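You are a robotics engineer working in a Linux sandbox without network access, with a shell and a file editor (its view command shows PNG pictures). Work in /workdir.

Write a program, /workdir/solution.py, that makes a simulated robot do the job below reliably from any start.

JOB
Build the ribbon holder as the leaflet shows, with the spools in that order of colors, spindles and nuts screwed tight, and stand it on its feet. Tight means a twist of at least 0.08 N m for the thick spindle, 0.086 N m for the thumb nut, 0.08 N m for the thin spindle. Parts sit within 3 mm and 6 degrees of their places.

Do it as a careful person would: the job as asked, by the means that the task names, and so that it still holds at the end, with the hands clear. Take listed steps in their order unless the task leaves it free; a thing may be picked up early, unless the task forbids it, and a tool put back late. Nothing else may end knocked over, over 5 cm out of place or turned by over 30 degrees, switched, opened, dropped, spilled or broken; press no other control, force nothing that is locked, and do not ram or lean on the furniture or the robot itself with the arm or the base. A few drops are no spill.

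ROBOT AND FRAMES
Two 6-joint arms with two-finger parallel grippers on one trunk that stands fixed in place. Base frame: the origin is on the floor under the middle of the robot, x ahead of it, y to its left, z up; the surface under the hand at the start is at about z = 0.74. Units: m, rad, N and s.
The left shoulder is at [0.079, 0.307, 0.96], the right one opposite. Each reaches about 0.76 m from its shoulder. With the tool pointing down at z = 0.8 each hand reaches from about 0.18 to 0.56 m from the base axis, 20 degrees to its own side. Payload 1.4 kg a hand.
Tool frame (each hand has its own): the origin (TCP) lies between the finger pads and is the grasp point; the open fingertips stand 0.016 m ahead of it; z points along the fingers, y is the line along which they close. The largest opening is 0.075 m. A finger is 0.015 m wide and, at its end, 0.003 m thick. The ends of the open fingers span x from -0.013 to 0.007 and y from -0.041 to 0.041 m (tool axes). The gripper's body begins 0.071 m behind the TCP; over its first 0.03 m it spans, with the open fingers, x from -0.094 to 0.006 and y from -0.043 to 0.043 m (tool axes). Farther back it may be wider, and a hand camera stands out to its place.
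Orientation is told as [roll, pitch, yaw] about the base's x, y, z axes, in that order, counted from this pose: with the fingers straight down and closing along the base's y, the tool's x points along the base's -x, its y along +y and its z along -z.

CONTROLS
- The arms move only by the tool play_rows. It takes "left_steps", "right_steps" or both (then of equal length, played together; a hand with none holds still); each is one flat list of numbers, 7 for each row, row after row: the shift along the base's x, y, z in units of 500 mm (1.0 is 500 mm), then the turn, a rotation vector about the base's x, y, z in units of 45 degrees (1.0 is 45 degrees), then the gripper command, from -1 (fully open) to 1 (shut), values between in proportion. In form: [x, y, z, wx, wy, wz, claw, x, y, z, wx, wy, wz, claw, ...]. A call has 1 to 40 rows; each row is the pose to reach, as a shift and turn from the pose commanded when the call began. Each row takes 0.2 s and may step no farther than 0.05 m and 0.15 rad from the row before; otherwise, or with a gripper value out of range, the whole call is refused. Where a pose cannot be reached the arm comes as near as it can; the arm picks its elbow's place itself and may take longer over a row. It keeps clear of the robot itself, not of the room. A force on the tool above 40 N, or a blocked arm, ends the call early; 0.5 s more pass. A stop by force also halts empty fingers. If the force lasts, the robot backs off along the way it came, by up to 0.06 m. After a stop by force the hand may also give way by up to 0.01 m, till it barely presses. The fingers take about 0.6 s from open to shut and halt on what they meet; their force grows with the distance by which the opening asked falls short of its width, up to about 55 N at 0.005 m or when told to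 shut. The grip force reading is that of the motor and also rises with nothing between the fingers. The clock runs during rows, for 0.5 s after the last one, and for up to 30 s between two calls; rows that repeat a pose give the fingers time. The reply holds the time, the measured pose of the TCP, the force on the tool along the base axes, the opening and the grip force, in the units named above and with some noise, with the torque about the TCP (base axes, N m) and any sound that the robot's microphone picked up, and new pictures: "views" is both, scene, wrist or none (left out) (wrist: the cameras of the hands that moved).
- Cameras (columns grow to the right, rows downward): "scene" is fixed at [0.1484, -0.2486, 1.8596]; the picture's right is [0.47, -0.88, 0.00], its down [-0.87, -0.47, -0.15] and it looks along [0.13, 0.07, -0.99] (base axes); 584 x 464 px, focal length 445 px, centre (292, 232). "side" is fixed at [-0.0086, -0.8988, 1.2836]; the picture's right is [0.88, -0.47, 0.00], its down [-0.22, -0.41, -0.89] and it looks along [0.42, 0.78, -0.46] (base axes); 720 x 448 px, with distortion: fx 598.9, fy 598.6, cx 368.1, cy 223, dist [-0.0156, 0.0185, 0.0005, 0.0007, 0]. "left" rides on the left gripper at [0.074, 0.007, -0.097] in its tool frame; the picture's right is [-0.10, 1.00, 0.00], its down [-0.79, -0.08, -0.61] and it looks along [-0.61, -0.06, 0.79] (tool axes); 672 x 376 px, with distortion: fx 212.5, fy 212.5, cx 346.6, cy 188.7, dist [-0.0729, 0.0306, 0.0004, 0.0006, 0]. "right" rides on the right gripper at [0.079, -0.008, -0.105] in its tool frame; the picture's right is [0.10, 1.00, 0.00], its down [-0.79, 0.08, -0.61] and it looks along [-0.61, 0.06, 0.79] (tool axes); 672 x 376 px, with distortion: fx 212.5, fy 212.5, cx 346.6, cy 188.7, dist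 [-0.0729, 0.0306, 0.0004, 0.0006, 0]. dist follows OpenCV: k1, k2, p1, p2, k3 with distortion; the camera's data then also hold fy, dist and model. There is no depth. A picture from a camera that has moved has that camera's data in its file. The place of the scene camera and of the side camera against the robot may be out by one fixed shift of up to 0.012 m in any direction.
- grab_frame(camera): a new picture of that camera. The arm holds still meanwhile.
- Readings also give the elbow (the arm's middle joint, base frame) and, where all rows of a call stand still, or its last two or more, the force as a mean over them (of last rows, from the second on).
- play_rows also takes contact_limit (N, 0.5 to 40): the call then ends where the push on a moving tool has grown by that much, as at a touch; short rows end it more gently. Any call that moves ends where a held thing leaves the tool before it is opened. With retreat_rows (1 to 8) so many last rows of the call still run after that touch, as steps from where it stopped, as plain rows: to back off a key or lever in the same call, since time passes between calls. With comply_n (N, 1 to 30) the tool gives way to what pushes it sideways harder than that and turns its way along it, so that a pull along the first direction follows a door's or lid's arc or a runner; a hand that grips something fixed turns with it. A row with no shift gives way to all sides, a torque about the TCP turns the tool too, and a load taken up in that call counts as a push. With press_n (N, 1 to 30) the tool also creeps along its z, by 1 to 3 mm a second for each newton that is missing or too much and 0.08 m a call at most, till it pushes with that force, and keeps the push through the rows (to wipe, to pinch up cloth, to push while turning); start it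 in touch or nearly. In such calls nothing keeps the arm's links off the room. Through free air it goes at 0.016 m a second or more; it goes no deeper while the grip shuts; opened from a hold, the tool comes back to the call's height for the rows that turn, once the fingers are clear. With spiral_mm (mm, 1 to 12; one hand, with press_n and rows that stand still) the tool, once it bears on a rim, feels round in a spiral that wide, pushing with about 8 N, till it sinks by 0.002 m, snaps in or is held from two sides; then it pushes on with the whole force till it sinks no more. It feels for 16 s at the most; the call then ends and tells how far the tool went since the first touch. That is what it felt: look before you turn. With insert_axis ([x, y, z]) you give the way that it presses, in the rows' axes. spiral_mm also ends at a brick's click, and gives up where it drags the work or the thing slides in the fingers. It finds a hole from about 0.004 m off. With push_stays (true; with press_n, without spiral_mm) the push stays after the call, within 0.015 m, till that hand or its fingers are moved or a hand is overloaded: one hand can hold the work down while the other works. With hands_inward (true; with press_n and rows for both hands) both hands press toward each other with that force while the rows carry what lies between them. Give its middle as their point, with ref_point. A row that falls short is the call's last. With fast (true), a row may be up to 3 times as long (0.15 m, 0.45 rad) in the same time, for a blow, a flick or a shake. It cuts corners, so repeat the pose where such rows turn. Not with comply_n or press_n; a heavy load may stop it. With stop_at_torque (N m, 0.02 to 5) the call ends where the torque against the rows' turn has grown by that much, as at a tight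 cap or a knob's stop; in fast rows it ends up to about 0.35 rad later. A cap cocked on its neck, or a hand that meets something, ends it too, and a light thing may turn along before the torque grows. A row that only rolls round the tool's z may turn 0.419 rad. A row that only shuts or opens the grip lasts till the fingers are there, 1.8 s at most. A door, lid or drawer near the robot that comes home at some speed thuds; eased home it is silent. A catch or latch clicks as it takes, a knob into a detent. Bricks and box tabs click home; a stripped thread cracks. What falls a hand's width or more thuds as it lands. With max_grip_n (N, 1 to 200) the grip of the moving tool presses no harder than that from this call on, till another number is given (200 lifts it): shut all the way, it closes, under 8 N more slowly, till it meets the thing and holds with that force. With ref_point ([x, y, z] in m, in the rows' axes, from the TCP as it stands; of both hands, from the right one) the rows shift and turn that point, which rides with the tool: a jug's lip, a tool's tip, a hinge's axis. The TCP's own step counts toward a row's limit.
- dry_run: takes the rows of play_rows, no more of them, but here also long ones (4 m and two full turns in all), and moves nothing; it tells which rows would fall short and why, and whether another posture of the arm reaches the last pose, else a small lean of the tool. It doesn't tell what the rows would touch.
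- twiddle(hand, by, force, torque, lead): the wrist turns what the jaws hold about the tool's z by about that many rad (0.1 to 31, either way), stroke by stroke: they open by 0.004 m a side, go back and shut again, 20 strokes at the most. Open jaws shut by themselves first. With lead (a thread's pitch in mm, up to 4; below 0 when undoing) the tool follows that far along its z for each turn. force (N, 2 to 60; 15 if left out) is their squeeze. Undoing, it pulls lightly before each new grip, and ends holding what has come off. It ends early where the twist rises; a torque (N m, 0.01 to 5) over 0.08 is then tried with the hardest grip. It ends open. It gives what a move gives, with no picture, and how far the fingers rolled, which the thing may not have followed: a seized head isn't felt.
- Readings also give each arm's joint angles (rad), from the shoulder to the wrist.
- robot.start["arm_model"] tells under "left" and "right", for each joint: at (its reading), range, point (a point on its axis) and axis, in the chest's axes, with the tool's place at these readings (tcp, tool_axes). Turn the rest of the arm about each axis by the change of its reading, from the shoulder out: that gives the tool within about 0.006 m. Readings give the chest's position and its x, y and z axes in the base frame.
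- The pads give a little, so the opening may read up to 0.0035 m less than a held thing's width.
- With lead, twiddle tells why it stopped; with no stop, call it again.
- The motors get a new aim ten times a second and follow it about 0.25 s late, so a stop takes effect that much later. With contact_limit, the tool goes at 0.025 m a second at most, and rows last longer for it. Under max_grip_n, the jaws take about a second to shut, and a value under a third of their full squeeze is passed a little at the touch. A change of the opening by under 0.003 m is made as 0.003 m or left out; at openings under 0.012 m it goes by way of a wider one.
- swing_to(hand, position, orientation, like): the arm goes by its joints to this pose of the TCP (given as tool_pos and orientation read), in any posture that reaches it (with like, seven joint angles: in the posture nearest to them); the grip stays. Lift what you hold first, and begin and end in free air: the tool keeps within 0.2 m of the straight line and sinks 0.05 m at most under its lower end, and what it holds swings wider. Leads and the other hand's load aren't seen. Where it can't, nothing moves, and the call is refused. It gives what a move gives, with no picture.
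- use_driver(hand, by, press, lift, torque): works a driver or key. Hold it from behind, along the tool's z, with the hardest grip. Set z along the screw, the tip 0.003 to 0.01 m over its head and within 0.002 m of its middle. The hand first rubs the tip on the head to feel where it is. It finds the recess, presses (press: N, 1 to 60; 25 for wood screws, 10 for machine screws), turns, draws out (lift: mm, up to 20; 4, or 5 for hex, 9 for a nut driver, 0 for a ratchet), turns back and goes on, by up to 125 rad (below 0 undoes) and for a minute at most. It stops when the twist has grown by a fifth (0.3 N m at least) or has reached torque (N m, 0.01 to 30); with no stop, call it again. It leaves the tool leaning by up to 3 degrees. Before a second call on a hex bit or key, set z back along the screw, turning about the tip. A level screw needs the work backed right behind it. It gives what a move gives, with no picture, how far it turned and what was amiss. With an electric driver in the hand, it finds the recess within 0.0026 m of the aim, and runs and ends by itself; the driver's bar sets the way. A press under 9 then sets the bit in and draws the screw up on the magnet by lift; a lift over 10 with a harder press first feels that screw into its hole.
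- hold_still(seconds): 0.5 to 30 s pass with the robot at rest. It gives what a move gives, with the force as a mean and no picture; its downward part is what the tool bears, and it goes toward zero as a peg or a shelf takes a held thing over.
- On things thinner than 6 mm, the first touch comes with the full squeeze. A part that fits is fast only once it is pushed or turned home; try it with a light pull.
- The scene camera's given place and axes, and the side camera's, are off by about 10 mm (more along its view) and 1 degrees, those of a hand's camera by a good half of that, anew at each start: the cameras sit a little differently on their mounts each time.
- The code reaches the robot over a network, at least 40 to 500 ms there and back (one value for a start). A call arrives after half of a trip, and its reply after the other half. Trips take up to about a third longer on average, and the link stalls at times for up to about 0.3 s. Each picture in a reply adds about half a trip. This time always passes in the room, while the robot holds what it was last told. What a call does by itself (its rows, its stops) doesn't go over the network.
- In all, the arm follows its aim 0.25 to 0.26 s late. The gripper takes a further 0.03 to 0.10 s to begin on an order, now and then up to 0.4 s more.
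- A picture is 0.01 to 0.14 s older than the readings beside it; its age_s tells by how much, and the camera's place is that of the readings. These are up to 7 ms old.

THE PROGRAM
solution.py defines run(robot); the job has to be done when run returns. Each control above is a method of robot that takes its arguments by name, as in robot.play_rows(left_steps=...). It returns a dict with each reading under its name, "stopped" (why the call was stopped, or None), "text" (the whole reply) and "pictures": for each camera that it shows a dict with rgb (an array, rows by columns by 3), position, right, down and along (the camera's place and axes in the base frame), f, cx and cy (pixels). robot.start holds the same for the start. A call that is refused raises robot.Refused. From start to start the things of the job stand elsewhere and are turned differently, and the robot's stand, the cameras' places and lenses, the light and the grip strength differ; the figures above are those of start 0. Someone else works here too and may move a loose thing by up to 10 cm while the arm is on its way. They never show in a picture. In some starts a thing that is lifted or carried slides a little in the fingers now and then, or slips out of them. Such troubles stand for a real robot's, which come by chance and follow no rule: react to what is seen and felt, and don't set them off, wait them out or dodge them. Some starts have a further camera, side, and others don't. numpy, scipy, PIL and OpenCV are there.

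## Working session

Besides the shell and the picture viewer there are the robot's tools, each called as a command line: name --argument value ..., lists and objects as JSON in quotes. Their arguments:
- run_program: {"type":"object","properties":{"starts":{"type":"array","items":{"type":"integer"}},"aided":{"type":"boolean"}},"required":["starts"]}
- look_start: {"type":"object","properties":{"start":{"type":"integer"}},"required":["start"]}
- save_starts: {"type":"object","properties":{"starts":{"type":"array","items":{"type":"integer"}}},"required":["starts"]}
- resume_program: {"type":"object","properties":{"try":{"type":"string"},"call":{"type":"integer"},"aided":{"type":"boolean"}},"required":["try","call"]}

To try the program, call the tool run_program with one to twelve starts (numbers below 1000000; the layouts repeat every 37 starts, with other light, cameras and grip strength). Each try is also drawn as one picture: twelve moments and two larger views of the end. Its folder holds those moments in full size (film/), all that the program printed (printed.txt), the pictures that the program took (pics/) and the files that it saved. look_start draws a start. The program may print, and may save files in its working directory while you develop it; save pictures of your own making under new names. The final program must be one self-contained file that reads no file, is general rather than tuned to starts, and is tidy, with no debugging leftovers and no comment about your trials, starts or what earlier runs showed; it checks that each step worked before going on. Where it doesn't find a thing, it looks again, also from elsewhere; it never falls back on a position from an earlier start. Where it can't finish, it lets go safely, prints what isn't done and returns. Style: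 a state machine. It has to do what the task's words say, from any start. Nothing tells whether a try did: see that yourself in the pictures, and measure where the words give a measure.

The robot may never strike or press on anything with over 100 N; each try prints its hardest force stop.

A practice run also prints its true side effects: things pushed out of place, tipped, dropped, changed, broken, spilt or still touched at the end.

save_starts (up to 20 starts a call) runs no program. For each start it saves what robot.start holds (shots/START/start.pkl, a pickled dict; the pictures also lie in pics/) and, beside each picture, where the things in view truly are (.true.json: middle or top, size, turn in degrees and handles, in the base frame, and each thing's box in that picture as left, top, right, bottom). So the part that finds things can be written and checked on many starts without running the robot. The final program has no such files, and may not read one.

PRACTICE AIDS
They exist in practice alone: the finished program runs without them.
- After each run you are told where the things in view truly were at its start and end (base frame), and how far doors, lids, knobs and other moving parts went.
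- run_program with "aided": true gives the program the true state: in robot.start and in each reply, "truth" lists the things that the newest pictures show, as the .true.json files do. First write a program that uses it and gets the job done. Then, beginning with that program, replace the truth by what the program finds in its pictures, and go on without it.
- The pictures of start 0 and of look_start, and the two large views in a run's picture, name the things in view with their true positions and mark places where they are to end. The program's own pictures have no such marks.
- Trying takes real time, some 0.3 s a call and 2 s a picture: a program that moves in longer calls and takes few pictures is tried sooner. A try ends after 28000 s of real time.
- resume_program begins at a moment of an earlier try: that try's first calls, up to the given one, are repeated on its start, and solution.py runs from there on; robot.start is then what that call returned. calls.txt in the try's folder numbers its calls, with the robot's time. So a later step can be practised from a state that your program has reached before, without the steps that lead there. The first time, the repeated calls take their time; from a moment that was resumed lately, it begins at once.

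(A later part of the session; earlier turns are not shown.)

run_program --starts '[37,38,39,40,42,44,45,47,55,59,62,69]' --aided true

```text
start 37: the program ran to its end; ended at 2024 s after 761 calls; force stops 0; side effects: none; picture: runs/033_start37/film.png
truly, at the start (base frame, m): threaded end panel middle [0.416, -0.16, 0.755], turned -91.0 degrees; broad ribbon spool middle [0.468, -0.015, 0.765], turned -87.0 degrees; broad ribbon spool middle [0.299, -0.114, 0.765], turned -2.0 degrees; broad ribbon spool middle [0.43, 0.249, 0.765], turned 138.0 degrees; narrow ribbon spool middle [0.546, -0.08, 0.759], turned 7.0 degrees; narrow ribbon spool middle [0.244, 0.266, 0.758], turned 164.0 degrees; narrow ribbon spool middle [0.492, 0.067, 0.759], turned 159.0 degrees; narrow ribbon spool middle [0.556, 0.148, 0.759], turned 87.0 degrees; narrow ribbon spool middle [0.404, 0.118, 0.759], turned -105.0 degrees; cross rail middle [0.3, -0.518, 0.815], turned -91.0 degrees; plain end panel middle [0.431, -0.46, 0.794], turned -91.0 degrees; thick spindle middle [0.302, -0.418, 0.822], turned -91.0 degrees; thumb nut middle [0.548, -0.222, 0.757], turned 29.0 degrees; thin spindle middle [0.301, -0.468, 0.822], turned -91.0 degrees; thumb nut middle [0.495, -0.415, 0.757], turned 100.0 degrees; ribbon holder project board middle [0.431, -0.16, 0.752], turned -91.0 degrees
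truly, at the end (base frame, m): threaded end panel middle [0.285, -0.201, 0.796], turned 91.0 degrees; broad ribbon spool middle [0.307, -0.16, 0.801], turned -89.0 degrees; broad ribbon spool middle [0.34, -0.16, 0.801], turned 90.0 degrees; broad ribbon spool middle [0.373, -0.159, 0.8], turned 90.0 degrees; narrow ribbon spool middle [0.302, -0.24, 0.803], turned 89.0 degrees; narrow ribbon spool middle [0.322, -0.24, 0.803], turned -88.0 degrees; narrow ribbon spool middle [0.342, -0.239, 0.802], turned -89.0 degrees; narrow ribbon spool middle [0.362, -0.239, 0.802], turned -89.0 degrees; narrow ribbon spool middle [0.382, -0.239, 0.802], turned 91.0 degrees; cross rail middle [0.342, -0.201, 0.764], turned 88.0 degrees; plain end panel middle [0.401, -0.199, 0.794], turned -89.0 degrees; thick spindle middle [0.349, -0.16, 0.802], turned -88.0 degrees; thumb nut middle [0.414, -0.159, 0.801], turned -89.0 degrees; thin spindle middle [0.35, -0.24, 0.803], turned 87.0 degrees; thumb nut middle [0.415, -0.239, 0.803], turned -89.0 degrees; ribbon holder project board middle [0.432, -0.16, 0.752], turned -91.0 degrees
stand_up: the holder is not to be seen from the side.

start 38: the program ran to its end; ended at 1986 s after 698 calls; force stops 0; side effects: none; picture: runs/033_start38/film.png
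truly, at the start (base frame, m): threaded end panel middle [0.531, -0.114, 0.755], turned -90.0 degrees; broad ribbon spool middle [0.467, 0.049, 0.765], turned 80.0 degrees; broad ribbon spool middle [0.62, 0.205, 0.765], turned 12.0 degrees; broad ribbon spool middle [0.61, 0.048, 0.765], turned -25.0 degrees; narrow ribbon spool middle [0.358, -0.18, 0.759], turned 75.0 degrees; narrow ribbon spool middle [0.36, 0.094, 0.759], turned -147.0 degrees; narrow ribbon spool middle [0.515, 0.339, 0.756], turned 8.0 degrees; narrow ribbon spool middle [0.537, 0.256, 0.759], turned -99.0 degrees; narrow ribbon spool middle [0.348, 0.281, 0.757], turned -178.0 degrees; cross rail middle [0.422, -0.474, 0.815], turned -90.0 degrees; plain end panel middle [0.552, -0.414, 0.794], turned -90.0 degrees; thick spindle middle [0.422, -0.374, 0.822], turned -90.0 degrees; thumb nut middle [0.464, -0.306, 0.757], turned 132.0 degrees; thin spindle middle [0.422, -0.424, 0.822], turned -90.0 degrees; thumb nut middle [0.672, -0.141, 0.757], turned 46.0 degrees; ribbon holder project board middle [0.546, -0.114, 0.752], turned -90.0 degrees
truly, at the end (base frame, m): threaded end panel middle [0.504, 0.008, 0.755], turned 174.0 degrees; broad ribbon spool middle [0.464, 0.005, 0.777], turned -16.0 degrees; broad ribbon spool middle [0.464, 0.004, 0.81], turned -112.0 degrees; broad ribbon spool middle [0.464, 0.005, 0.843], turned -92.0 degrees; narrow ribbon spool middle [0.543, -0.005, 0.771], turned -36.0 degrees; narrow ribbon spool middle [0.543, -0.005, 0.791], turned 72.0 degrees; narrow ribbon spool middle [0.543, -0.004, 0.811], turned 177.0 degrees; narrow ribbon spool middle [0.543, -0.004, 0.831], turned -80.0 degrees; narrow ribbon spool middle [0.543, -0.005, 0.851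], turned -65.0 degrees; cross rail middle [0.507, 0.037, 0.813], turned -111.0 degrees; plain end panel middle [0.553, -0.412, 0.794], turned -90.0 degrees; thick spindle middle [0.464, 0.004, 0.82], turned 35.0 degrees; thumb nut middle [0.464, -0.306, 0.757], turned 132.0 degrees; thin spindle middle [0.543, -0.004, 0.82], turned -114.0 degrees; thumb nut middle [0.672, -0.141, 0.757], turned 46.0 degrees
take_part: the fingers missed the blue.
take_panel: the right arm was stopped: stopped in row 5 (right hand): the held thing left the tool; the commanded pose is now the measured one.
take_panel: play_rows was refused: row 1 steps farther than a row can; nothing moved.
take_panel: play_rows was refused: row 1 steps farther than a row can; nothing moved.
take_panel: play_rows was refused: row 1 steps farther than a row can; nothing moved.
take_panel: play_rows was refused: row 1 steps farther than a row can; nothing moved.
take_panel: play_rows was refused: row 1 steps farther than a row can; nothing moved.
take_panel: play_rows was refused: row 1 steps farther than a row can; nothing moved.
take_panel: play_rows was refused: row 1 steps farther than a row can; nothing moved.
take_panel: play_rows was refused: row 1 steps farther than a row can; nothing moved.
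take_panel: play_rows was refused: row 1 steps farther than a row can; nothing moved.
take_panel: play_rows was refused: row 1 steps farther than a row can; nothing moved.
Not mounted: plain panel, nut 1, nut 2.
The holder has not been stood on its feet.

start 39: the program ran to its end; ended at 2128 s after 793 calls; force stops 0; side effects: none; picture: runs/033_start39/film.png
truly, at the start (base frame, m): threaded end panel middle [0.485, 0.01, 0.755], turned -90.0 degrees; broad ribbon spool middle [0.563, 0.142, 0.765], turned 178.0 degrees; broad ribbon spool middle [0.31, 0.422, 0.765], turned 153.0 degrees; broad ribbon spool middle [0.441, 0.423, 0.765], turned -86.0 degrees; narrow ribbon spool middle [0.504, 0.222, 0.759], turned -145.0 degrees; narrow ribbon spool middle [0.534, 0.462, 0.756], turned 177.0 degrees; narrow ribbon spool middle [0.651, 0.234, 0.759], turned -97.0 degrees; narrow ribbon spool middle [0.41, 0.308, 0.759], turned 101.0 degrees; narrow ribbon spool middle [0.638, 0.1, 0.759], turned -169.0 degrees; cross rail middle [0.377, -0.351, 0.815], turned -90.0 degrees; plain end panel middle [0.507, -0.29, 0.794], turned -90.0 degrees; thick spindle middle [0.376, -0.251, 0.822], turned -90.0 degrees; thumb nut middle [0.447, -0.22, 0.757], turned -155.0 degrees; thin spindle middle [0.377, -0.301, 0.822], turned -90.0 degrees; thumb nut middle [0.345, 0.014, 0.757], turned 147.0 degrees; ribbon holder project board middle [0.5, 0.01, 0.752], turned -90.0 degrees
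truly, at the end (base frame, m): threaded end panel middle [0.339, -0.219, 0.794], turned 92.0 degrees; broad ribbon spool middle [0.36, -0.178, 0.801], turned 92.0 degrees; broad ribbon spool middle [0.393, -0.176, 0.801], turned -88.0 degrees; broad ribbon spool middle [0.426, -0.176, 0.801], turned 92.0 degrees; narrow ribbon spool middle [0.356, -0.258, 0.801], turned -88.0 degrees; narrow ribbon spool middle [0.376, -0.257, 0.801], turned -88.0 degrees; narrow ribbon spool middle [0.396, -0.257, 0.801], turned 92.0 degrees; narrow ribbon spool middle [0.416, -0.256, 0.801], turned 92.0 degrees; narrow ribbon spool middle [0.436, -0.255, 0.801], turned 94.0 degrees; cross rail middle [0.397, -0.217, 0.763], turned 92.0 degrees; plain end panel middle [0.455, -0.215, 0.794], turned -88.0 degrees; thick spindle middle [0.402, -0.176, 0.802], turned 92.0 degrees; thumb nut middle [0.467, -0.174, 0.802], turned -88.0 degrees; thin spindle middle [0.405, -0.256, 0.802], turned 92.0 degrees; thumb nut middle [0.47, -0.253, 0.802], turned 92.0 degrees

start 40: the program ran to its end; ended at 1052 s after 365 calls; force stops 0; side effects: none; picture: runs/033_start40/film.png
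truly, at the start (base frame, m): threaded end panel middle [0.48, 0.088, 0.755], turned -91.0 degrees; broad ribbon spool middle [0.296, 0.289, 0.763], turned -30.0 degrees; broad ribbon spool middle [0.437, 0.229, 0.765], turned -107.0 degrees; broad ribbon spool middle [0.638, 0.235, 0.765], turned 128.0 degrees; narrow ribbon spool middle [0.318, 0.127, 0.759], turned 36.0 degrees; narrow ribbon spool middle [0.39, 0.51, 0.759], turned -117.0 degrees; narrow ribbon spool middle [0.63, 0.354, 0.759], turned -14.0 degrees; narrow ribbon spool middle [0.388, 0.312, 0.759], turned 97.0 degrees; narrow ribbon spool middle [0.543, 0.279, 0.759], turned -140.0 degrees; cross rail middle [0.365, -0.271, 0.815], turned -91.0 degrees; plain end panel middle [0.496, -0.212, 0.794], turned -91.0 degrees; thick spindle middle [0.366, -0.171, 0.822], turned -91.0 degrees; thumb nut middle [0.422, -0.228, 0.757], turned -26.0 degrees; thin spindle middle [0.366, -0.221, 0.822], turned -91.0 degrees; thumb nut middle [0.291, -0.237, 0.751], turned 126.0 degrees; ribbon holder project board middle [0.495, 0.088, 0.752], turned -91.0 degrees
truly, at the end (base frame, m): threaded end panel middle [0.33, -0.051, 0.755], turned -87.0 degrees; broad ribbon spool middle [0.296, 0.289, 0.763], turned -30.0 degrees; broad ribbon spool middle [0.437, 0.229, 0.765], turned -107.0 degrees; broad ribbon spool middle [0.638, 0.235, 0.765], turned 128.0 degrees; narrow ribbon spool middle [0.318, 0.125, 0.759], turned 33.0 degrees; narrow ribbon spool middle [0.39, 0.51, 0.759], turned -117.0 degrees; narrow ribbon spool middle [0.63, 0.354, 0.759], turned -14.0 degrees; narrow ribbon spool middle [0.388, 0.312, 0.759], turned 97.0 degrees; narrow ribbon spool middle [0.543, 0.279, 0.759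], turned -140.0 degrees; cross rail middle [0.3, -0.053, 0.813], turned -59.0 degrees; plain end panel middle [0.496, -0.212, 0.794], turned -91.0 degrees; thick spindle middle [0.34, -0.091, 0.82], turned -48.0 degrees; thumb nut middle [0.422, -0.228, 0.757], turned -26.0 degrees; thin spindle middle [0.335, -0.011, 0.82], turned -51.0 degrees; thumb nut middle [0.291, -0.237, 0.751], turned 126.0 degrees
slip_on: the pink is not to be seen in the fingers.
slip_on: the pink is not to be seen in the fingers.
slip_on: the pink is not to be seen in the fingers.
slip_on: the pink is not to be seen in the fingers.
slip_on: the pink is not to be seen in the fingers.
slip_on: the pink is not to be seen in the fingers.
slip_on: the pink is not to be seen in the fingers.
slip_on: the pink is not to be seen in the fingers.
slip_on: the pink is not to be seen in the fingers.
slip_on: the pink is not to be seen in the fingers.
slip_on: the pink is not to be seen in the fingers.
Not mounted: pink, orange, teal, blue, purple, red, yellow, green, plain panel, nut 1, nut 2.
The holder has not been stood on its feet.

start 42: the program ran to its end; ended at 4261 s after 1413 calls; force stops 0; side effects: none; picture: runs/033_start42/film.png
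truly, at the start (base frame, m): threaded end panel middle [0.424, 0.036, 0.755], turned -91.0 degrees; broad ribbon spool middle [0.582, 0.318, 0.765], turned 103.0 degrees; broad ribbon spool middle [0.598, 0.232, 0.765], turned 59.0 degrees; broad ribbon spool middle [0.409, 0.399, 0.765], turned -106.0 degrees; narrow ribbon spool middle [0.49, 0.195, 0.759], turned -41.0 degrees; narrow ribbon spool middle [0.249, 0.169, 0.758], turned -113.0 degrees; narrow ribbon spool middle [0.374, 0.277, 0.759], turned -170.0 degrees; narrow ribbon spool middle [0.298, 0.28, 0.759], turned 15.0 degrees; narrow ribbon spool middle [0.331, 0.099, 0.759], turned 145.0 degrees; cross rail middle [0.305, -0.321, 0.815], turned -91.0 degrees; plain end panel middle [0.437, -0.265, 0.794], turned -91.0 degrees; thick spindle middle [0.308, -0.222, 0.822], turned -91.0 degrees; thumb nut middle [0.574, 0.031, 0.757], turned -55.0 degrees; thin spindle middle [0.307, -0.271, 0.822], turned -91.0 degrees; thumb nut middle [0.505, -0.043, 0.757], turned 126.0 degrees; ribbon holder project board middle [0.439, 0.035, 0.752], turned -91.0 degrees
truly, at the end (base frame, m): threaded end panel middle [0.335, -0.09, 0.755], turned -113.0 degrees; broad ribbon spool middle [0.582, 0.318, 0.765], turned 103.0 degrees; broad ribbon spool middle [0.598, 0.232, 0.765], turned 59.0 degrees; broad ribbon spool middle [0.409, 0.399, 0.765], turned -106.0 degrees; narrow ribbon spool middle [0.359, -0.055, 0.771], turned 86.0 degrees; narrow ribbon spool middle [0.341, -0.026, 0.785], turned -174.0 degrees; narrow ribbon spool middle [0.374, 0.277, 0.759], turned -170.0 degrees; narrow ribbon spool middle [0.298, 0.28, 0.759], turned 15.0 degrees; narrow ribbon spool middle [0.468, -0.115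, 0.759], turned 116.0 degrees; cross rail middle [0.308, -0.078, 0.813], turned -53.0 degrees; plain end panel middle [0.437, -0.265, 0.794], turned -91.0 degrees; thick spindle middle [0.327, -0.13, 0.82], turned -88.0 degrees; thumb nut middle [0.574, 0.031, 0.757], turned -55.0 degrees; thin spindle middle [0.358, -0.056, 0.82], turned -52.0 degrees; thumb nut middle [0.505, -0.043, 0.757], turned 126.0 degrees
slip_on: the pink is not to be seen in the fingers.
check_part: the orange is not at its place.
take_part: the orange is not where it seemed to be.
take_part: the orange is not where it seemed to be.
take_part: the orange is not where it seemed to be.
take_part: the orange is not where it seemed to be.
take_part: the orange is not where it seemed to be.
take_part: the orange is not where it seemed to be.
take_part: the orange is not where it seemed to be.
take_part: the orange is not where it seemed to be.
take_part: the orange is not where it seemed to be.
take_part: the orange is not where it seemed to be.
Not mounted: orange, teal, blue, purple, red, yellow, green, plain panel, nut 1, nut 2.
The holder has not been stood on its feet.

start 44: the program ran to its end; ended at 2554 s after 1062 calls; force stops 1, the hardest at 40 N; side effects: none; picture: runs/033_start44/film.png
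truly, at the start (base frame, m): threaded end panel middle [0.379, 0.034, 0.755], turned -90.0 degrees; broad ribbon spool middle [0.504, 0.245, 0.765], turned -93.0 degrees; broad ribbon spool middle [0.544, 0.158, 0.765], turned -166.0 degrees; broad ribbon spool middle [0.35, 0.387, 0.765], turned 130.0 degrees; narrow ribbon spool middle [0.27, 0.063, 0.759], turned -109.0 degrees; narrow ribbon spool middle [0.446, 0.392, 0.759], turned 67.0 degrees; narrow ribbon spool middle [0.379, 0.168, 0.759], turned 155.0 degrees; narrow ribbon spool middle [0.195, 0.378, 0.756], turned 37.0 degrees; narrow ribbon spool middle [0.351, 0.252, 0.759], turned 73.0 degrees; cross rail middle [0.268, -0.326, 0.815], turned -90.0 degrees; plain end panel middle [0.398, -0.267, 0.794], turned -90.0 degrees; thick spindle middle [0.268, -0.226, 0.822], turned -90.0 degrees; thumb nut middle [0.241, -0.097, 0.757], turned 177.0 degrees; thin spindle middle [0.268, -0.276, 0.822], turned -90.0 degrees; thumb nut middle [0.469, -0.174, 0.757], turned 113.0 degrees; ribbon holder project board middle [0.394, 0.033, 0.752], turned -90.0 degrees
truly, at the end (base frame, m): threaded end panel middle [0.31, -0.193, 0.794], turned 107.0 degrees; broad ribbon spool middle [0.32, -0.148, 0.801], turned -73.0 degrees; broad ribbon spool middle [0.352, -0.139, 0.8], turned 106.0 degrees; broad ribbon spool middle [0.384, -0.129, 0.8], turned 107.0 degrees; narrow ribbon spool middle [0.337, -0.227, 0.801], turned -79.0 degrees; narrow ribbon spool middle [0.356, -0.22, 0.801], turned 107.0 degrees; narrow ribbon spool middle [0.375, -0.215, 0.801], turned -73.0 degrees; narrow ribbon spool middle [0.395, -0.209, 0.801], turned 104.0 degrees; narrow ribbon spool middle [0.415, -0.203, 0.8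], turned -73.0 degrees; cross rail middle [0.366, -0.177, 0.763], turned 106.0 degrees; plain end panel middle [0.421, -0.16, 0.794], turned 107.0 degrees; thick spindle middle [0.361, -0.136, 0.802], turned 107.0 degrees; thumb nut middle [0.446, -0.194, 0.802], turned -73.0 degrees; thin spindle middle [0.384, -0.212, 0.802], turned 107.0 degrees; thumb nut middle [0.423, -0.117, 0.801], turned 107.0 degrees
take_part: the right arm was stopped: stopped in row 9 (right hand): the force on the tool passed its limit at 40 N (the readings are from after the stop); the commanded pose is now the measured one.
take_part: the fingers missed the red.
lay_on: the plain panel didn't go into its place.
lay_on: the plain panel didn't go into its place.
stand_up: the holder is not to be seen from the side.
stand_up: the holder is not to be seen from the side.
stand_up: the holder is not to be seen from the side.

start 45: the program ran to its end; ended at 2178 s after 798 calls; force stops 0; side effects: none; picture: runs/033_start45/film.png
truly, at the start (base frame, m): threaded end panel middle [0.537, 0.069, 0.755], turned -91.0 degrees; broad ribbon spool middle [0.589, 0.364, 0.765], turned -166.0 degrees; broad ribbon spool middle [0.63, 0.057, 0.765], turned -180.0 degrees; broad ribbon spool middle [0.474, 0.214, 0.765], turned 2.0 degrees; narrow ribbon spool middle [0.676, 0.28, 0.759], turned 131.0 degrees; narrow ribbon spool middle [0.388, 0.151, 0.759], turned 87.0 degrees; narrow ribbon spool middle [0.701, 0.114, 0.759], turned 165.0 degrees; narrow ribbon spool middle [0.374, 0.371, 0.759], turned 164.0 degrees; narrow ribbon spool middle [0.449, 0.352, 0.759], turned 7.0 degrees; cross rail middle [0.422, -0.29, 0.815], turned -91.0 degrees; plain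 end panel middle [0.553, -0.232, 0.794], turned -91.0 degrees; thick spindle middle [0.423, -0.19, 0.822], turned -91.0 degrees; thumb nut middle [0.469, -0.379, 0.752], turned -20.0 degrees; thin spindle middle [0.422, -0.24, 0.822], turned -91.0 degrees; thumb nut middle [0.336, -0.052, 0.748], turned 17.0 degrees; ribbon holder project board middle [0.552, 0.068, 0.752], turned -91.0 degrees
truly, at the end (base frame, m): threaded end panel middle [0.416, -0.071, 0.755], turned 157.0 degrees; broad ribbon spool middle [0.377, -0.062, 0.777], turned 166.0 degrees; broad ribbon spool middle [0.376, -0.063, 0.81], turned 25.0 degrees; broad ribbon spool middle [0.377, -0.063, 0.843], turned -154.0 degrees; narrow ribbon spool middle [0.45, -0.094, 0.771], turned 158.0 degrees; narrow ribbon spool middle [0.45, -0.094, 0.791], turned -160.0 degrees; narrow ribbon spool middle [0.45, -0.094, 0.811], turned -4.0 degrees; narrow ribbon spool middle [0.45, -0.094, 0.831], turned -110.0 degrees; narrow ribbon spool middle [0.449, -0.095, 0.851], turned -148.0 degrees; cross rail middle [0.428, -0.044, 0.813], turned -173.0 degrees; plain end panel middle [0.416, -0.072, 0.871], turned -22.0 degrees; thick spindle middle [0.376, -0.063, 0.82], turned -173.0 degrees; thumb nut middle [0.466, -0.379, 0.752], turned -15.0 degrees; thin spindle middle [0.449, -0.094, 0.82], turned -161.0 degrees; thumb nut middle [0.449, -0.094, 0.885], turned -150.0 degrees
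start_thread: the thin is not to be seen in the fingers.
try_thread: the thread of the thin didn't take.
slip_on: play_rows was refused: row 1 steps farther than a row can; nothing moved.
start_thread: the nut 2 is not to be seen in the fingers.
try_thread: the thread of the nut 2 didn't take.
start_thread: the nut 2 is not to be seen in the fingers.
try_thread: the thread of the nut 2 didn't take.
start_thread: the nut 2 is not to be seen in the fingers.
try_thread: the thread of the nut 2 didn't take.
start_thread: the nut 2 is not to be seen in the fingers.
try_thread: the thread of the nut 2 didn't take.
start_thread: the nut 2 is not to be seen in the fingers.
try_thread: the thread of the nut 2 didn't take.
start_thread: the nut 2 is not to be seen in the fingers.
Not mounted: nut 2.
The holder has not been stood on its feet.

start 47: the program ran to its end; ended at 989 s after 363 calls; force stops 0; side effects: none; picture: runs/033_start47/film.png
truly, at the start (base frame, m): threaded end panel middle [0.507, -0.117, 0.755], turned -91.0 degrees; broad ribbon spool middle [0.649, -0.009, 0.765], turned 127.0 degrees; broad ribbon spool middle [0.413, 0.312, 0.765], turned -110.0 degrees; broad ribbon spool middle [0.568, 0.316, 0.765], turned -118.0 degrees; narrow ribbon spool middle [0.387, -0.192, 0.759], turned 87.0 degrees; narrow ribbon spool middle [0.389, 0.034, 0.759], turned -100.0 degrees; narrow ribbon spool middle [0.417, -0.06, 0.759], turned 10.0 degrees; narrow ribbon spool middle [0.646, 0.181, 0.759], turned 140.0 degrees; narrow ribbon spool middle [0.468, 0.014, 0.759], turned -167.0 degrees; cross rail middle [0.393, -0.476, 0.815], turned -91.0 degrees; plain end panel middle [0.524, -0.417, 0.794], turned -91.0 degrees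; thick spindle middle [0.394, -0.376, 0.822], turned -91.0 degrees; thumb nut middle [0.369, -0.548, 0.757], turned 51.0 degrees; thin spindle middle [0.394, -0.426, 0.822], turned -91.0 degrees; thumb nut middle [0.59, -0.457, 0.757], turned -152.0 degrees
truly, at the end (base frame, m): threaded end panel middle [0.389, -0.17, 0.755], turned -108.0 degrees; broad ribbon spool middle [0.649, -0.009, 0.765], turned 127.0 degrees; broad ribbon spool middle [0.413, 0.312, 0.765], turned -110.0 degrees; broad ribbon spool middle [0.568, 0.316, 0.765], turned -118.0 degrees; narrow ribbon spool middle [0.521, -0.267, 0.759], turned 60.0 degrees; narrow ribbon spool middle [0.389, 0.034, 0.759], turned -100.0 degrees; narrow ribbon spool middle [0.461, -0.34, 0.759], turned -46.0 degrees; narrow ribbon spool middle [0.646, 0.181, 0.759], turned 140.0 degrees; narrow ribbon spool middle [0.492, 0.06, 0.759], turned -163.0 degrees; cross rail middle [0.361, -0.16, 0.813], turned -33.0 degrees; plain end panel middle [0.524, -0.417, 0.794], turned -91.0 degrees; thick spindle middle [0.384, -0.211, 0.82], turned -63.0 degrees; thumb nut middle [0.369, -0.548, 0.757], turned 51.0 degrees; thin spindle middle [0.409, -0.135, 0.82], turned -22.0 degrees; thumb nut middle [0.59, -0.457, 0.757], turned -152.0 degrees
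slip_on: the pink is not to be seen in the fingers.
slip_on: the pink is not to be seen in the fingers.
slip_on: the pink is not to be seen in the fingers.
slip_on: the pink is not to be seen in the fingers.
slip_on: the pink is not to be seen in the fingers.
slip_on: the pink is not to be seen in the fingers.
slip_on: the pink is not to be seen in the fingers.
slip_on: the pink is not to be seen in the fingers.
slip_on: the pink is not to be seen in the fingers.
slip_on: the pink is not to be seen in the fingers.
slip_on: the pink is not to be seen in the fingers.
Not mounted: pink, orange, teal, blue, purple, red, yellow, green, plain panel, nut 1, nut 2.
The holder has not been stood on its feet.

start 55: the program ran to its end; ended at 2448 s after 926 calls; force stops 0; side effects: none; picture: runs/033_start55/film.png
truly, at the start (base frame, m): threaded end panel middle [0.367, 0.042, 0.755], turned -93.0 degrees; broad ribbon spool middle [0.459, 0.437, 0.765], turned -46.0 degrees; broad ribbon spool middle [0.493, 0.219, 0.765], turned 55.0 degrees; broad ribbon spool middle [0.445, 0.311, 0.765], turned 11.0 degrees; narrow ribbon spool middle [0.205, -0.011, 0.759], turned -118.0 degrees; narrow ribbon spool middle [0.276, 0.37, 0.759], turned 121.0 degrees; narrow ribbon spool middle [0.356, 0.205, 0.759], turned 169.0 degrees; narrow ribbon spool middle [0.245, 0.264, 0.759], turned 20.0 degrees; narrow ribbon spool middle [0.362, 0.418, 0.759], turned 42.0 degrees; cross rail middle [0.238, -0.312, 0.815], turned -93.0 degrees; plain end panel middle [0.371, -0.259, 0.794], turned -93.0 degrees; thick spindle middle [0.244, -0.212, 0.822], turned -93.0 degrees; thumb nut middle [0.269, 0.132, 0.757], turned 15.0 degrees; thin spindle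 middle [0.239, -0.252, 0.822], turned -93.0 degrees; thumb nut middle [0.531, 0.077, 0.757], turned -37.0 degrees; ribbon holder project board middle [0.382, 0.041, 0.752], turned -93.0 degrees
truly, at the end (base frame, m): threaded end panel middle [0.43, 0.031, 0.755], turned 173.0 degrees; broad ribbon spool middle [0.39, 0.029, 0.777], turned 158.0 degrees; broad ribbon spool middle [0.39, 0.029, 0.81], turned -41.0 degrees; broad ribbon spool middle [0.39, 0.029, 0.843], turned -106.0 degrees; narrow ribbon spool middle [0.47, 0.018, 0.771], turned 69.0 degrees; narrow ribbon spool middle [0.47, 0.018, 0.791], turned 120.0 degrees; narrow ribbon spool middle [0.469, 0.018, 0.811], turned -157.0 degrees; narrow ribbon spool middle [0.47, 0.018, 0.831], turned 58.0 degrees; narrow ribbon spool middle [0.469, 0.018, 0.851], turned 5.0 degrees; cross rail middle [0.435, 0.061, 0.813], turned -142.0 degrees; plain end panel middle [0.361, -0.26, 0.81], turned -90.0 degrees; thick spindle middle [0.39, 0.029, 0.82], turned 164.0 degrees; thumb nut middle [0.269, 0.132, 0.757], turned 15.0 degrees; thin spindle middle [0.469, 0.018, 0.82], turned -145.0 degrees; thumb nut middle [0.437, -0.077, 0.757], turned -179.0 degrees
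try_thread: the thread of the thick didn't take.
try_thread: the thread of the thick didn't take.
try_thread: the thread of the thick didn't take.
take_part: the left arm was stopped: stopped in row 6 (left hand): the held thing left the tool; the commanded pose is now the measured one.
place_holder: the left arm was stopped: stopped in row 5 (left hand): the held thing left the tool; the commanded pose is now the measured one.
place_holder: the fingers missed the nut 1.
lay_on: the plain panel didn't go into its place.
lay_on: the plain panel didn't go into its place.
lay_on: the plain panel is not to be seen in the fingers.
lay_on: the plain panel is not to be seen in the fingers.
lay_on: the plain panel is not to be seen in the fingers.
lay_on: the plain panel is not to be seen in the fingers.
lay_on: the plain panel is not to be seen in the fingers.
lay_on: the plain panel is not to be seen in the fingers.
lay_on: the plain panel is not to be seen in the fingers.
Not mounted: plain panel, nut 1, nut 2.
The holder has not been stood on its feet.

start 59: the program ran to its end; ended at 3119 s after 1150 calls; force stops 0; side effects: none; picture: runs/033_start59/film.png
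truly, at the start (base frame, m): threaded end panel middle [0.425, 0.045, 0.755], turned -90.0 degrees; broad ribbon spool middle [0.55, 0.162, 0.765], turned -148.0 degrees; broad ribbon spool middle [0.503, 0.421, 0.765], turned -144.0 degrees; broad ribbon spool middle [0.334, 0.44, 0.765], turned -174.0 degrees; narrow ribbon spool middle [0.37, 0.348, 0.759], turned 155.0 degrees; narrow ribbon spool middle [0.233, 0.226, 0.755], turned -22.0 degrees; narrow ribbon spool middle [0.542, 0.251, 0.759], turned 57.0 degrees; narrow ribbon spool middle [0.238, 0.477, 0.756], turned -109.0 degrees; narrow ribbon spool middle [0.276, 0.048, 0.759], turned 77.0 degrees; cross rail middle [0.315, -0.315, 0.815], turned -90.0 degrees; plain end panel middle [0.445, -0.255, 0.794], turned -90.0 degrees; thick spindle middle [0.315, -0.215, 0.822], turned -90.0 degrees; thumb nut middle [0.378, -0.334, 0.757], turned 56.0 degrees; thin spindle middle [0.315, -0.265, 0.822], turned -90.0 degrees; thumb nut middle [0.261, -0.184, 0.757], turned -143.0 degrees; ribbon holder project board middle [0.44, 0.045, 0.752], turned -90.0 degrees
truly, at the end (base frame, m): threaded end panel middle [0.278, -0.182, 0.795], turned 94.0 degrees; broad ribbon spool middle [0.298, -0.141, 0.801], turned 92.0 degrees; broad ribbon spool middle [0.331, -0.138, 0.801], turned 93.0 degrees; broad ribbon spool middle [0.364, -0.136, 0.8], turned 94.0 degrees; narrow ribbon spool middle [0.297, -0.221, 0.802], turned 93.0 degrees; narrow ribbon spool middle [0.317, -0.22, 0.802], turned -95.0 degrees; narrow ribbon spool middle [0.337, -0.219, 0.802], turned -87.0 degrees; narrow ribbon spool middle [0.358, -0.217, 0.801], turned 93.0 degrees; narrow ribbon spool middle [0.378, -0.216, 0.801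], turned -85.0 degrees; cross rail middle [0.336, -0.179, 0.764], turned 94.0 degrees; plain end panel middle [0.394, -0.175, 0.794], turned 94.0 degrees; thick spindle middle [0.341, -0.138, 0.802], turned -87.0 degrees; thumb nut middle [0.406, -0.134, 0.801], turned -88.0 degrees; thin spindle middle [0.346, -0.218, 0.803], turned 93.0 degrees; thumb nut middle [0.411, -0.214, 0.802], turned -87.0 degrees
lay_on: the plain panel didn't go into its place.
lay_on: the plain panel didn't go into its place.
lay_on: the plain panel didn't go into its place.
lay_on: the plain panel didn't go into its place.
lay_on: the plain panel didn't go into its place.
lay_on: the plain panel didn't go into its place.
lay_on: the plain panel didn't go into its place.
lay_on: the plain panel didn't go into its place.

start 62: the program ran to its end; ended at 2772 s after 987 calls; force stops 0; side effects: none; picture: runs/033_start62/film.png
truly, at the start (base frame, m): threaded end panel middle [0.526, -0.074, 0.755], turned -91.0 degrees; broad ribbon spool middle [0.47, 0.095, 0.765], turned 121.0 degrees; broad ribbon spool middle [0.582, 0.143, 0.765], turned -105.0 degrees; broad ribbon spool middle [0.554, 0.381, 0.762], turned 115.0 degrees; narrow ribbon spool middle [0.643, 0.027, 0.759], turned 167.0 degrees; narrow ribbon spool middle [0.349, 0.079, 0.758], turned -102.0 degrees; narrow ribbon spool middle [0.43, -0.012, 0.759], turned 87.0 degrees; narrow ribbon spool middle [0.681, 0.191, 0.759], turned 82.0 degrees; narrow ribbon spool middle [0.559, 0.058, 0.759], turned -24.0 degrees; cross rail middle [0.407, -0.431, 0.815], turned -91.0 degrees; plain end panel middle [0.539, -0.375, 0.794], turned -91.0 degrees; thick spindle middle [0.41, -0.331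, 0.822], turned -91.0 degrees; thumb nut middle [0.378, -0.096, 0.757], turned 64.0 degrees; thin spindle middle [0.408, -0.381, 0.822], turned -91.0 degrees; thumb nut middle [0.614, -0.416, 0.757], turned 112.0 degrees; ribbon holder project board middle [0.541, -0.075, 0.752], turned -91.0 degrees
truly, at the end (base frame, m): threaded end panel middle [0.519, -0.068, 0.755], turned 161.0 degrees; broad ribbon spool middle [0.478, -0.062, 0.777], turned -17.0 degrees; broad ribbon spool middle [0.477, -0.062, 0.81], turned -77.0 degrees; broad ribbon spool middle [0.478, -0.062, 0.843], turned 94.0 degrees; narrow ribbon spool middle [0.555, -0.088, 0.771], turned 58.0 degrees; narrow ribbon spool middle [0.555, -0.088, 0.791], turned 74.0 degrees; narrow ribbon spool middle [0.554, -0.089, 0.811], turned 162.0 degrees; narrow ribbon spool middle [0.553, -0.089, 0.831], turned -98.0 degrees; narrow ribbon spool middle [0.553, -0.089, 0.851], turned -179.0 degrees; cross rail middle [0.529, -0.039, 0.813], turned -165.0 degrees; plain end panel middle [0.519, -0.068, 0.871], turned 161.0 degrees; thick spindle middle [0.478, -0.063, 0.82], turned -160.0 degrees; thumb nut middle [0.554, -0.088, 0.885], turned 59.0 degrees; thin spindle middle [0.554, -0.088, 0.82], turned -148.0 degrees; thumb nut middle [0.478, -0.063, 0.885], turned 1.0 degrees
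lay_on: the plain panel didn't go into its place.
lay_on: the plain panel didn't go into its place.
stand_up: the holder is not to be seen from the side.
stand_up: the holder is not to be seen from the side.
stand_up: the holder is not to be seen from the side.
stand_up: the holder is not to be seen from the side.
stand_up: the holder is not to be seen from the side.
stand_up: the holder is not to be seen from the side.
stand_up: the holder is not to be seen from the side.
stand_up: the holder is not to be seen from the side.
stand_up: the holder is not to be seen from the side.
stand_up: the holder is not to be seen from the side.
stand_up: the holder is not to be seen from the side.
The holder has not been stood on its feet.

start 69: the program ran to its end; ended at 1354 s after 662 calls; force stops 0; side effects: none; picture: runs/033_start69/film.png
truly, at the start (base frame, m): threaded end panel middle [0.366, -0.224, 0.755], turned -93.0 degrees; broad ribbon spool middle [0.273, -0.15, 0.765], turned -84.0 degrees; broad ribbon spool middle [0.533, 0.096, 0.765], turned 50.0 degrees; broad ribbon spool middle [0.478, 0.191, 0.765], turned 35.0 degrees; narrow ribbon spool middle [0.347, -0.003, 0.759], turned 152.0 degrees; narrow ribbon spool middle [0.195, 0.028, 0.756], turned -94.0 degrees; narrow ribbon spool middle [0.302, 0.203, 0.759], turned 106.0 degrees; narrow ribbon spool middle [0.493, -0.023, 0.759], turned -93.0 degrees; narrow ribbon spool middle [0.24, -0.054, 0.759], turned -98.0 degrees; cross rail middle [0.236, -0.578, 0.815], turned -93.0 degrees; plain end panel middle [0.369, -0.525, 0.794], turned -93.0 degrees; thick spindle middle [0.241, -0.478, 0.822], turned -93.0 degrees; thumb nut middle [0.305, -0.544, 0.757],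 turned -154.0 degrees; thin spindle middle [0.239, -0.528, 0.822], turned -93.0 degrees; thumb nut middle [0.469, -0.136, 0.757], turned 70.0 degrees; ribbon holder project board middle [0.381, -0.225, 0.752], turned -93.0 degrees
truly, at the end (base frame, m): threaded end panel middle [0.37, -0.236, 0.755], turned -90.0 degrees; broad ribbon spool middle [0.273, -0.15, 0.765], turned -84.0 degrees; broad ribbon spool middle [0.533, 0.096, 0.765], turned 50.0 degrees; broad ribbon spool middle [0.478, 0.191, 0.765], turned 35.0 degrees; narrow ribbon spool middle [0.379, -0.197, 0.771], turned 105.0 degrees; narrow ribbon spool middle [0.379, -0.197, 0.791], turned 11.0 degrees; narrow ribbon spool middle [0.379, -0.197, 0.811], turned -6.0 degrees; narrow ribbon spool middle [0.378, -0.197, 0.831], turned -121.0 degrees; narrow ribbon spool middle [0.24, -0.054, 0.759], turned -98.0 degrees; cross rail middle [0.34, -0.237, 0.813], turned -29.0 degrees; plain end panel middle [0.369, -0.525, 0.794], turned -93.0 degrees; thick spindle middle [0.378, -0.276, 0.82], turned 51.0 degrees; thumb nut middle [0.305, -0.544, 0.757], turned -154.0 degrees; thin spindle middle [0.378, -0.196, 0.82], turned -9.0 degrees; thumb nut middle [0.469, -0.136, 0.757], turned 70.0 degrees; ribbon holder project board middle [0.382, -0.225, 0.752], turned -93.0 degrees
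try_thread: the thread of the thick didn't take.
try_thread: the thread of the thick didn't take.
take_part: the fingers missed the purple.
take_part: the fingers missed the purple.
take_part: the fingers missed the purple.
take_part: the fingers missed the purple.
take_part: the fingers missed the purple.
take_part: the fingers missed the purple.
take_part: the fingers missed the purple.
take_part: the fingers missed the purple.
take_part: the fingers missed the purple.
take_part: the fingers missed the purple.
take_part: the fingers missed the purple.
Not mounted: purple, red, yellow, green, plain panel, nut 1, nut 2.
The holder has not been stood on its feet.
```

```bash
cd /workdir; wc -l src/p*.py; ls runs | tail -15; ls dev; nproc; free -g
```

```text
   205 src/p1_geometry.py
   221 src/p2_arm.py
   207 src/p3_shapes.py
   305 src/p4_vision.py
    97 src/p5_calibration.py
   157 src/p6_scene.py
   128 src/p7_survey.py
   178 src/p8a_planning.py
   189 src/p8b_eyes.py
   324 src/p8c_hands.py
   418 src/p9_job.py
  2429 total
030_start7
031_start11
032_start11
033_start37
033_start38
033_start39
033_start40
033_start42
033_start44
033_start45
033_start47
033_start55
033_start59
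033_start62
033_start69
a.py
an1.py
an2.py
an3.py
an4.py
an5.py
an6.py
anl.py
ba.py
base0.py
base1.py
calls.py
cam.py
conv.py
dbg.py
dry.py
dry_more.py
dryall.sh
e1.py
e2.py
e3.py
e4.py
e5.py
ed.py
harness.py
kin0.py
lay.py
mk.sh
montage.py
off.py
resume.txt
ring0.py
show.py
sink.py
t.py
tmp.py
x1.py
x2.py
x3.py
x4.py
x5.py
x6.py
y1.py
y2.py
y3.py
2
               total        used        free      shared  buff/cache   available
Mem:               3           0           3           0           0           3
Swap:              0           0           0
```

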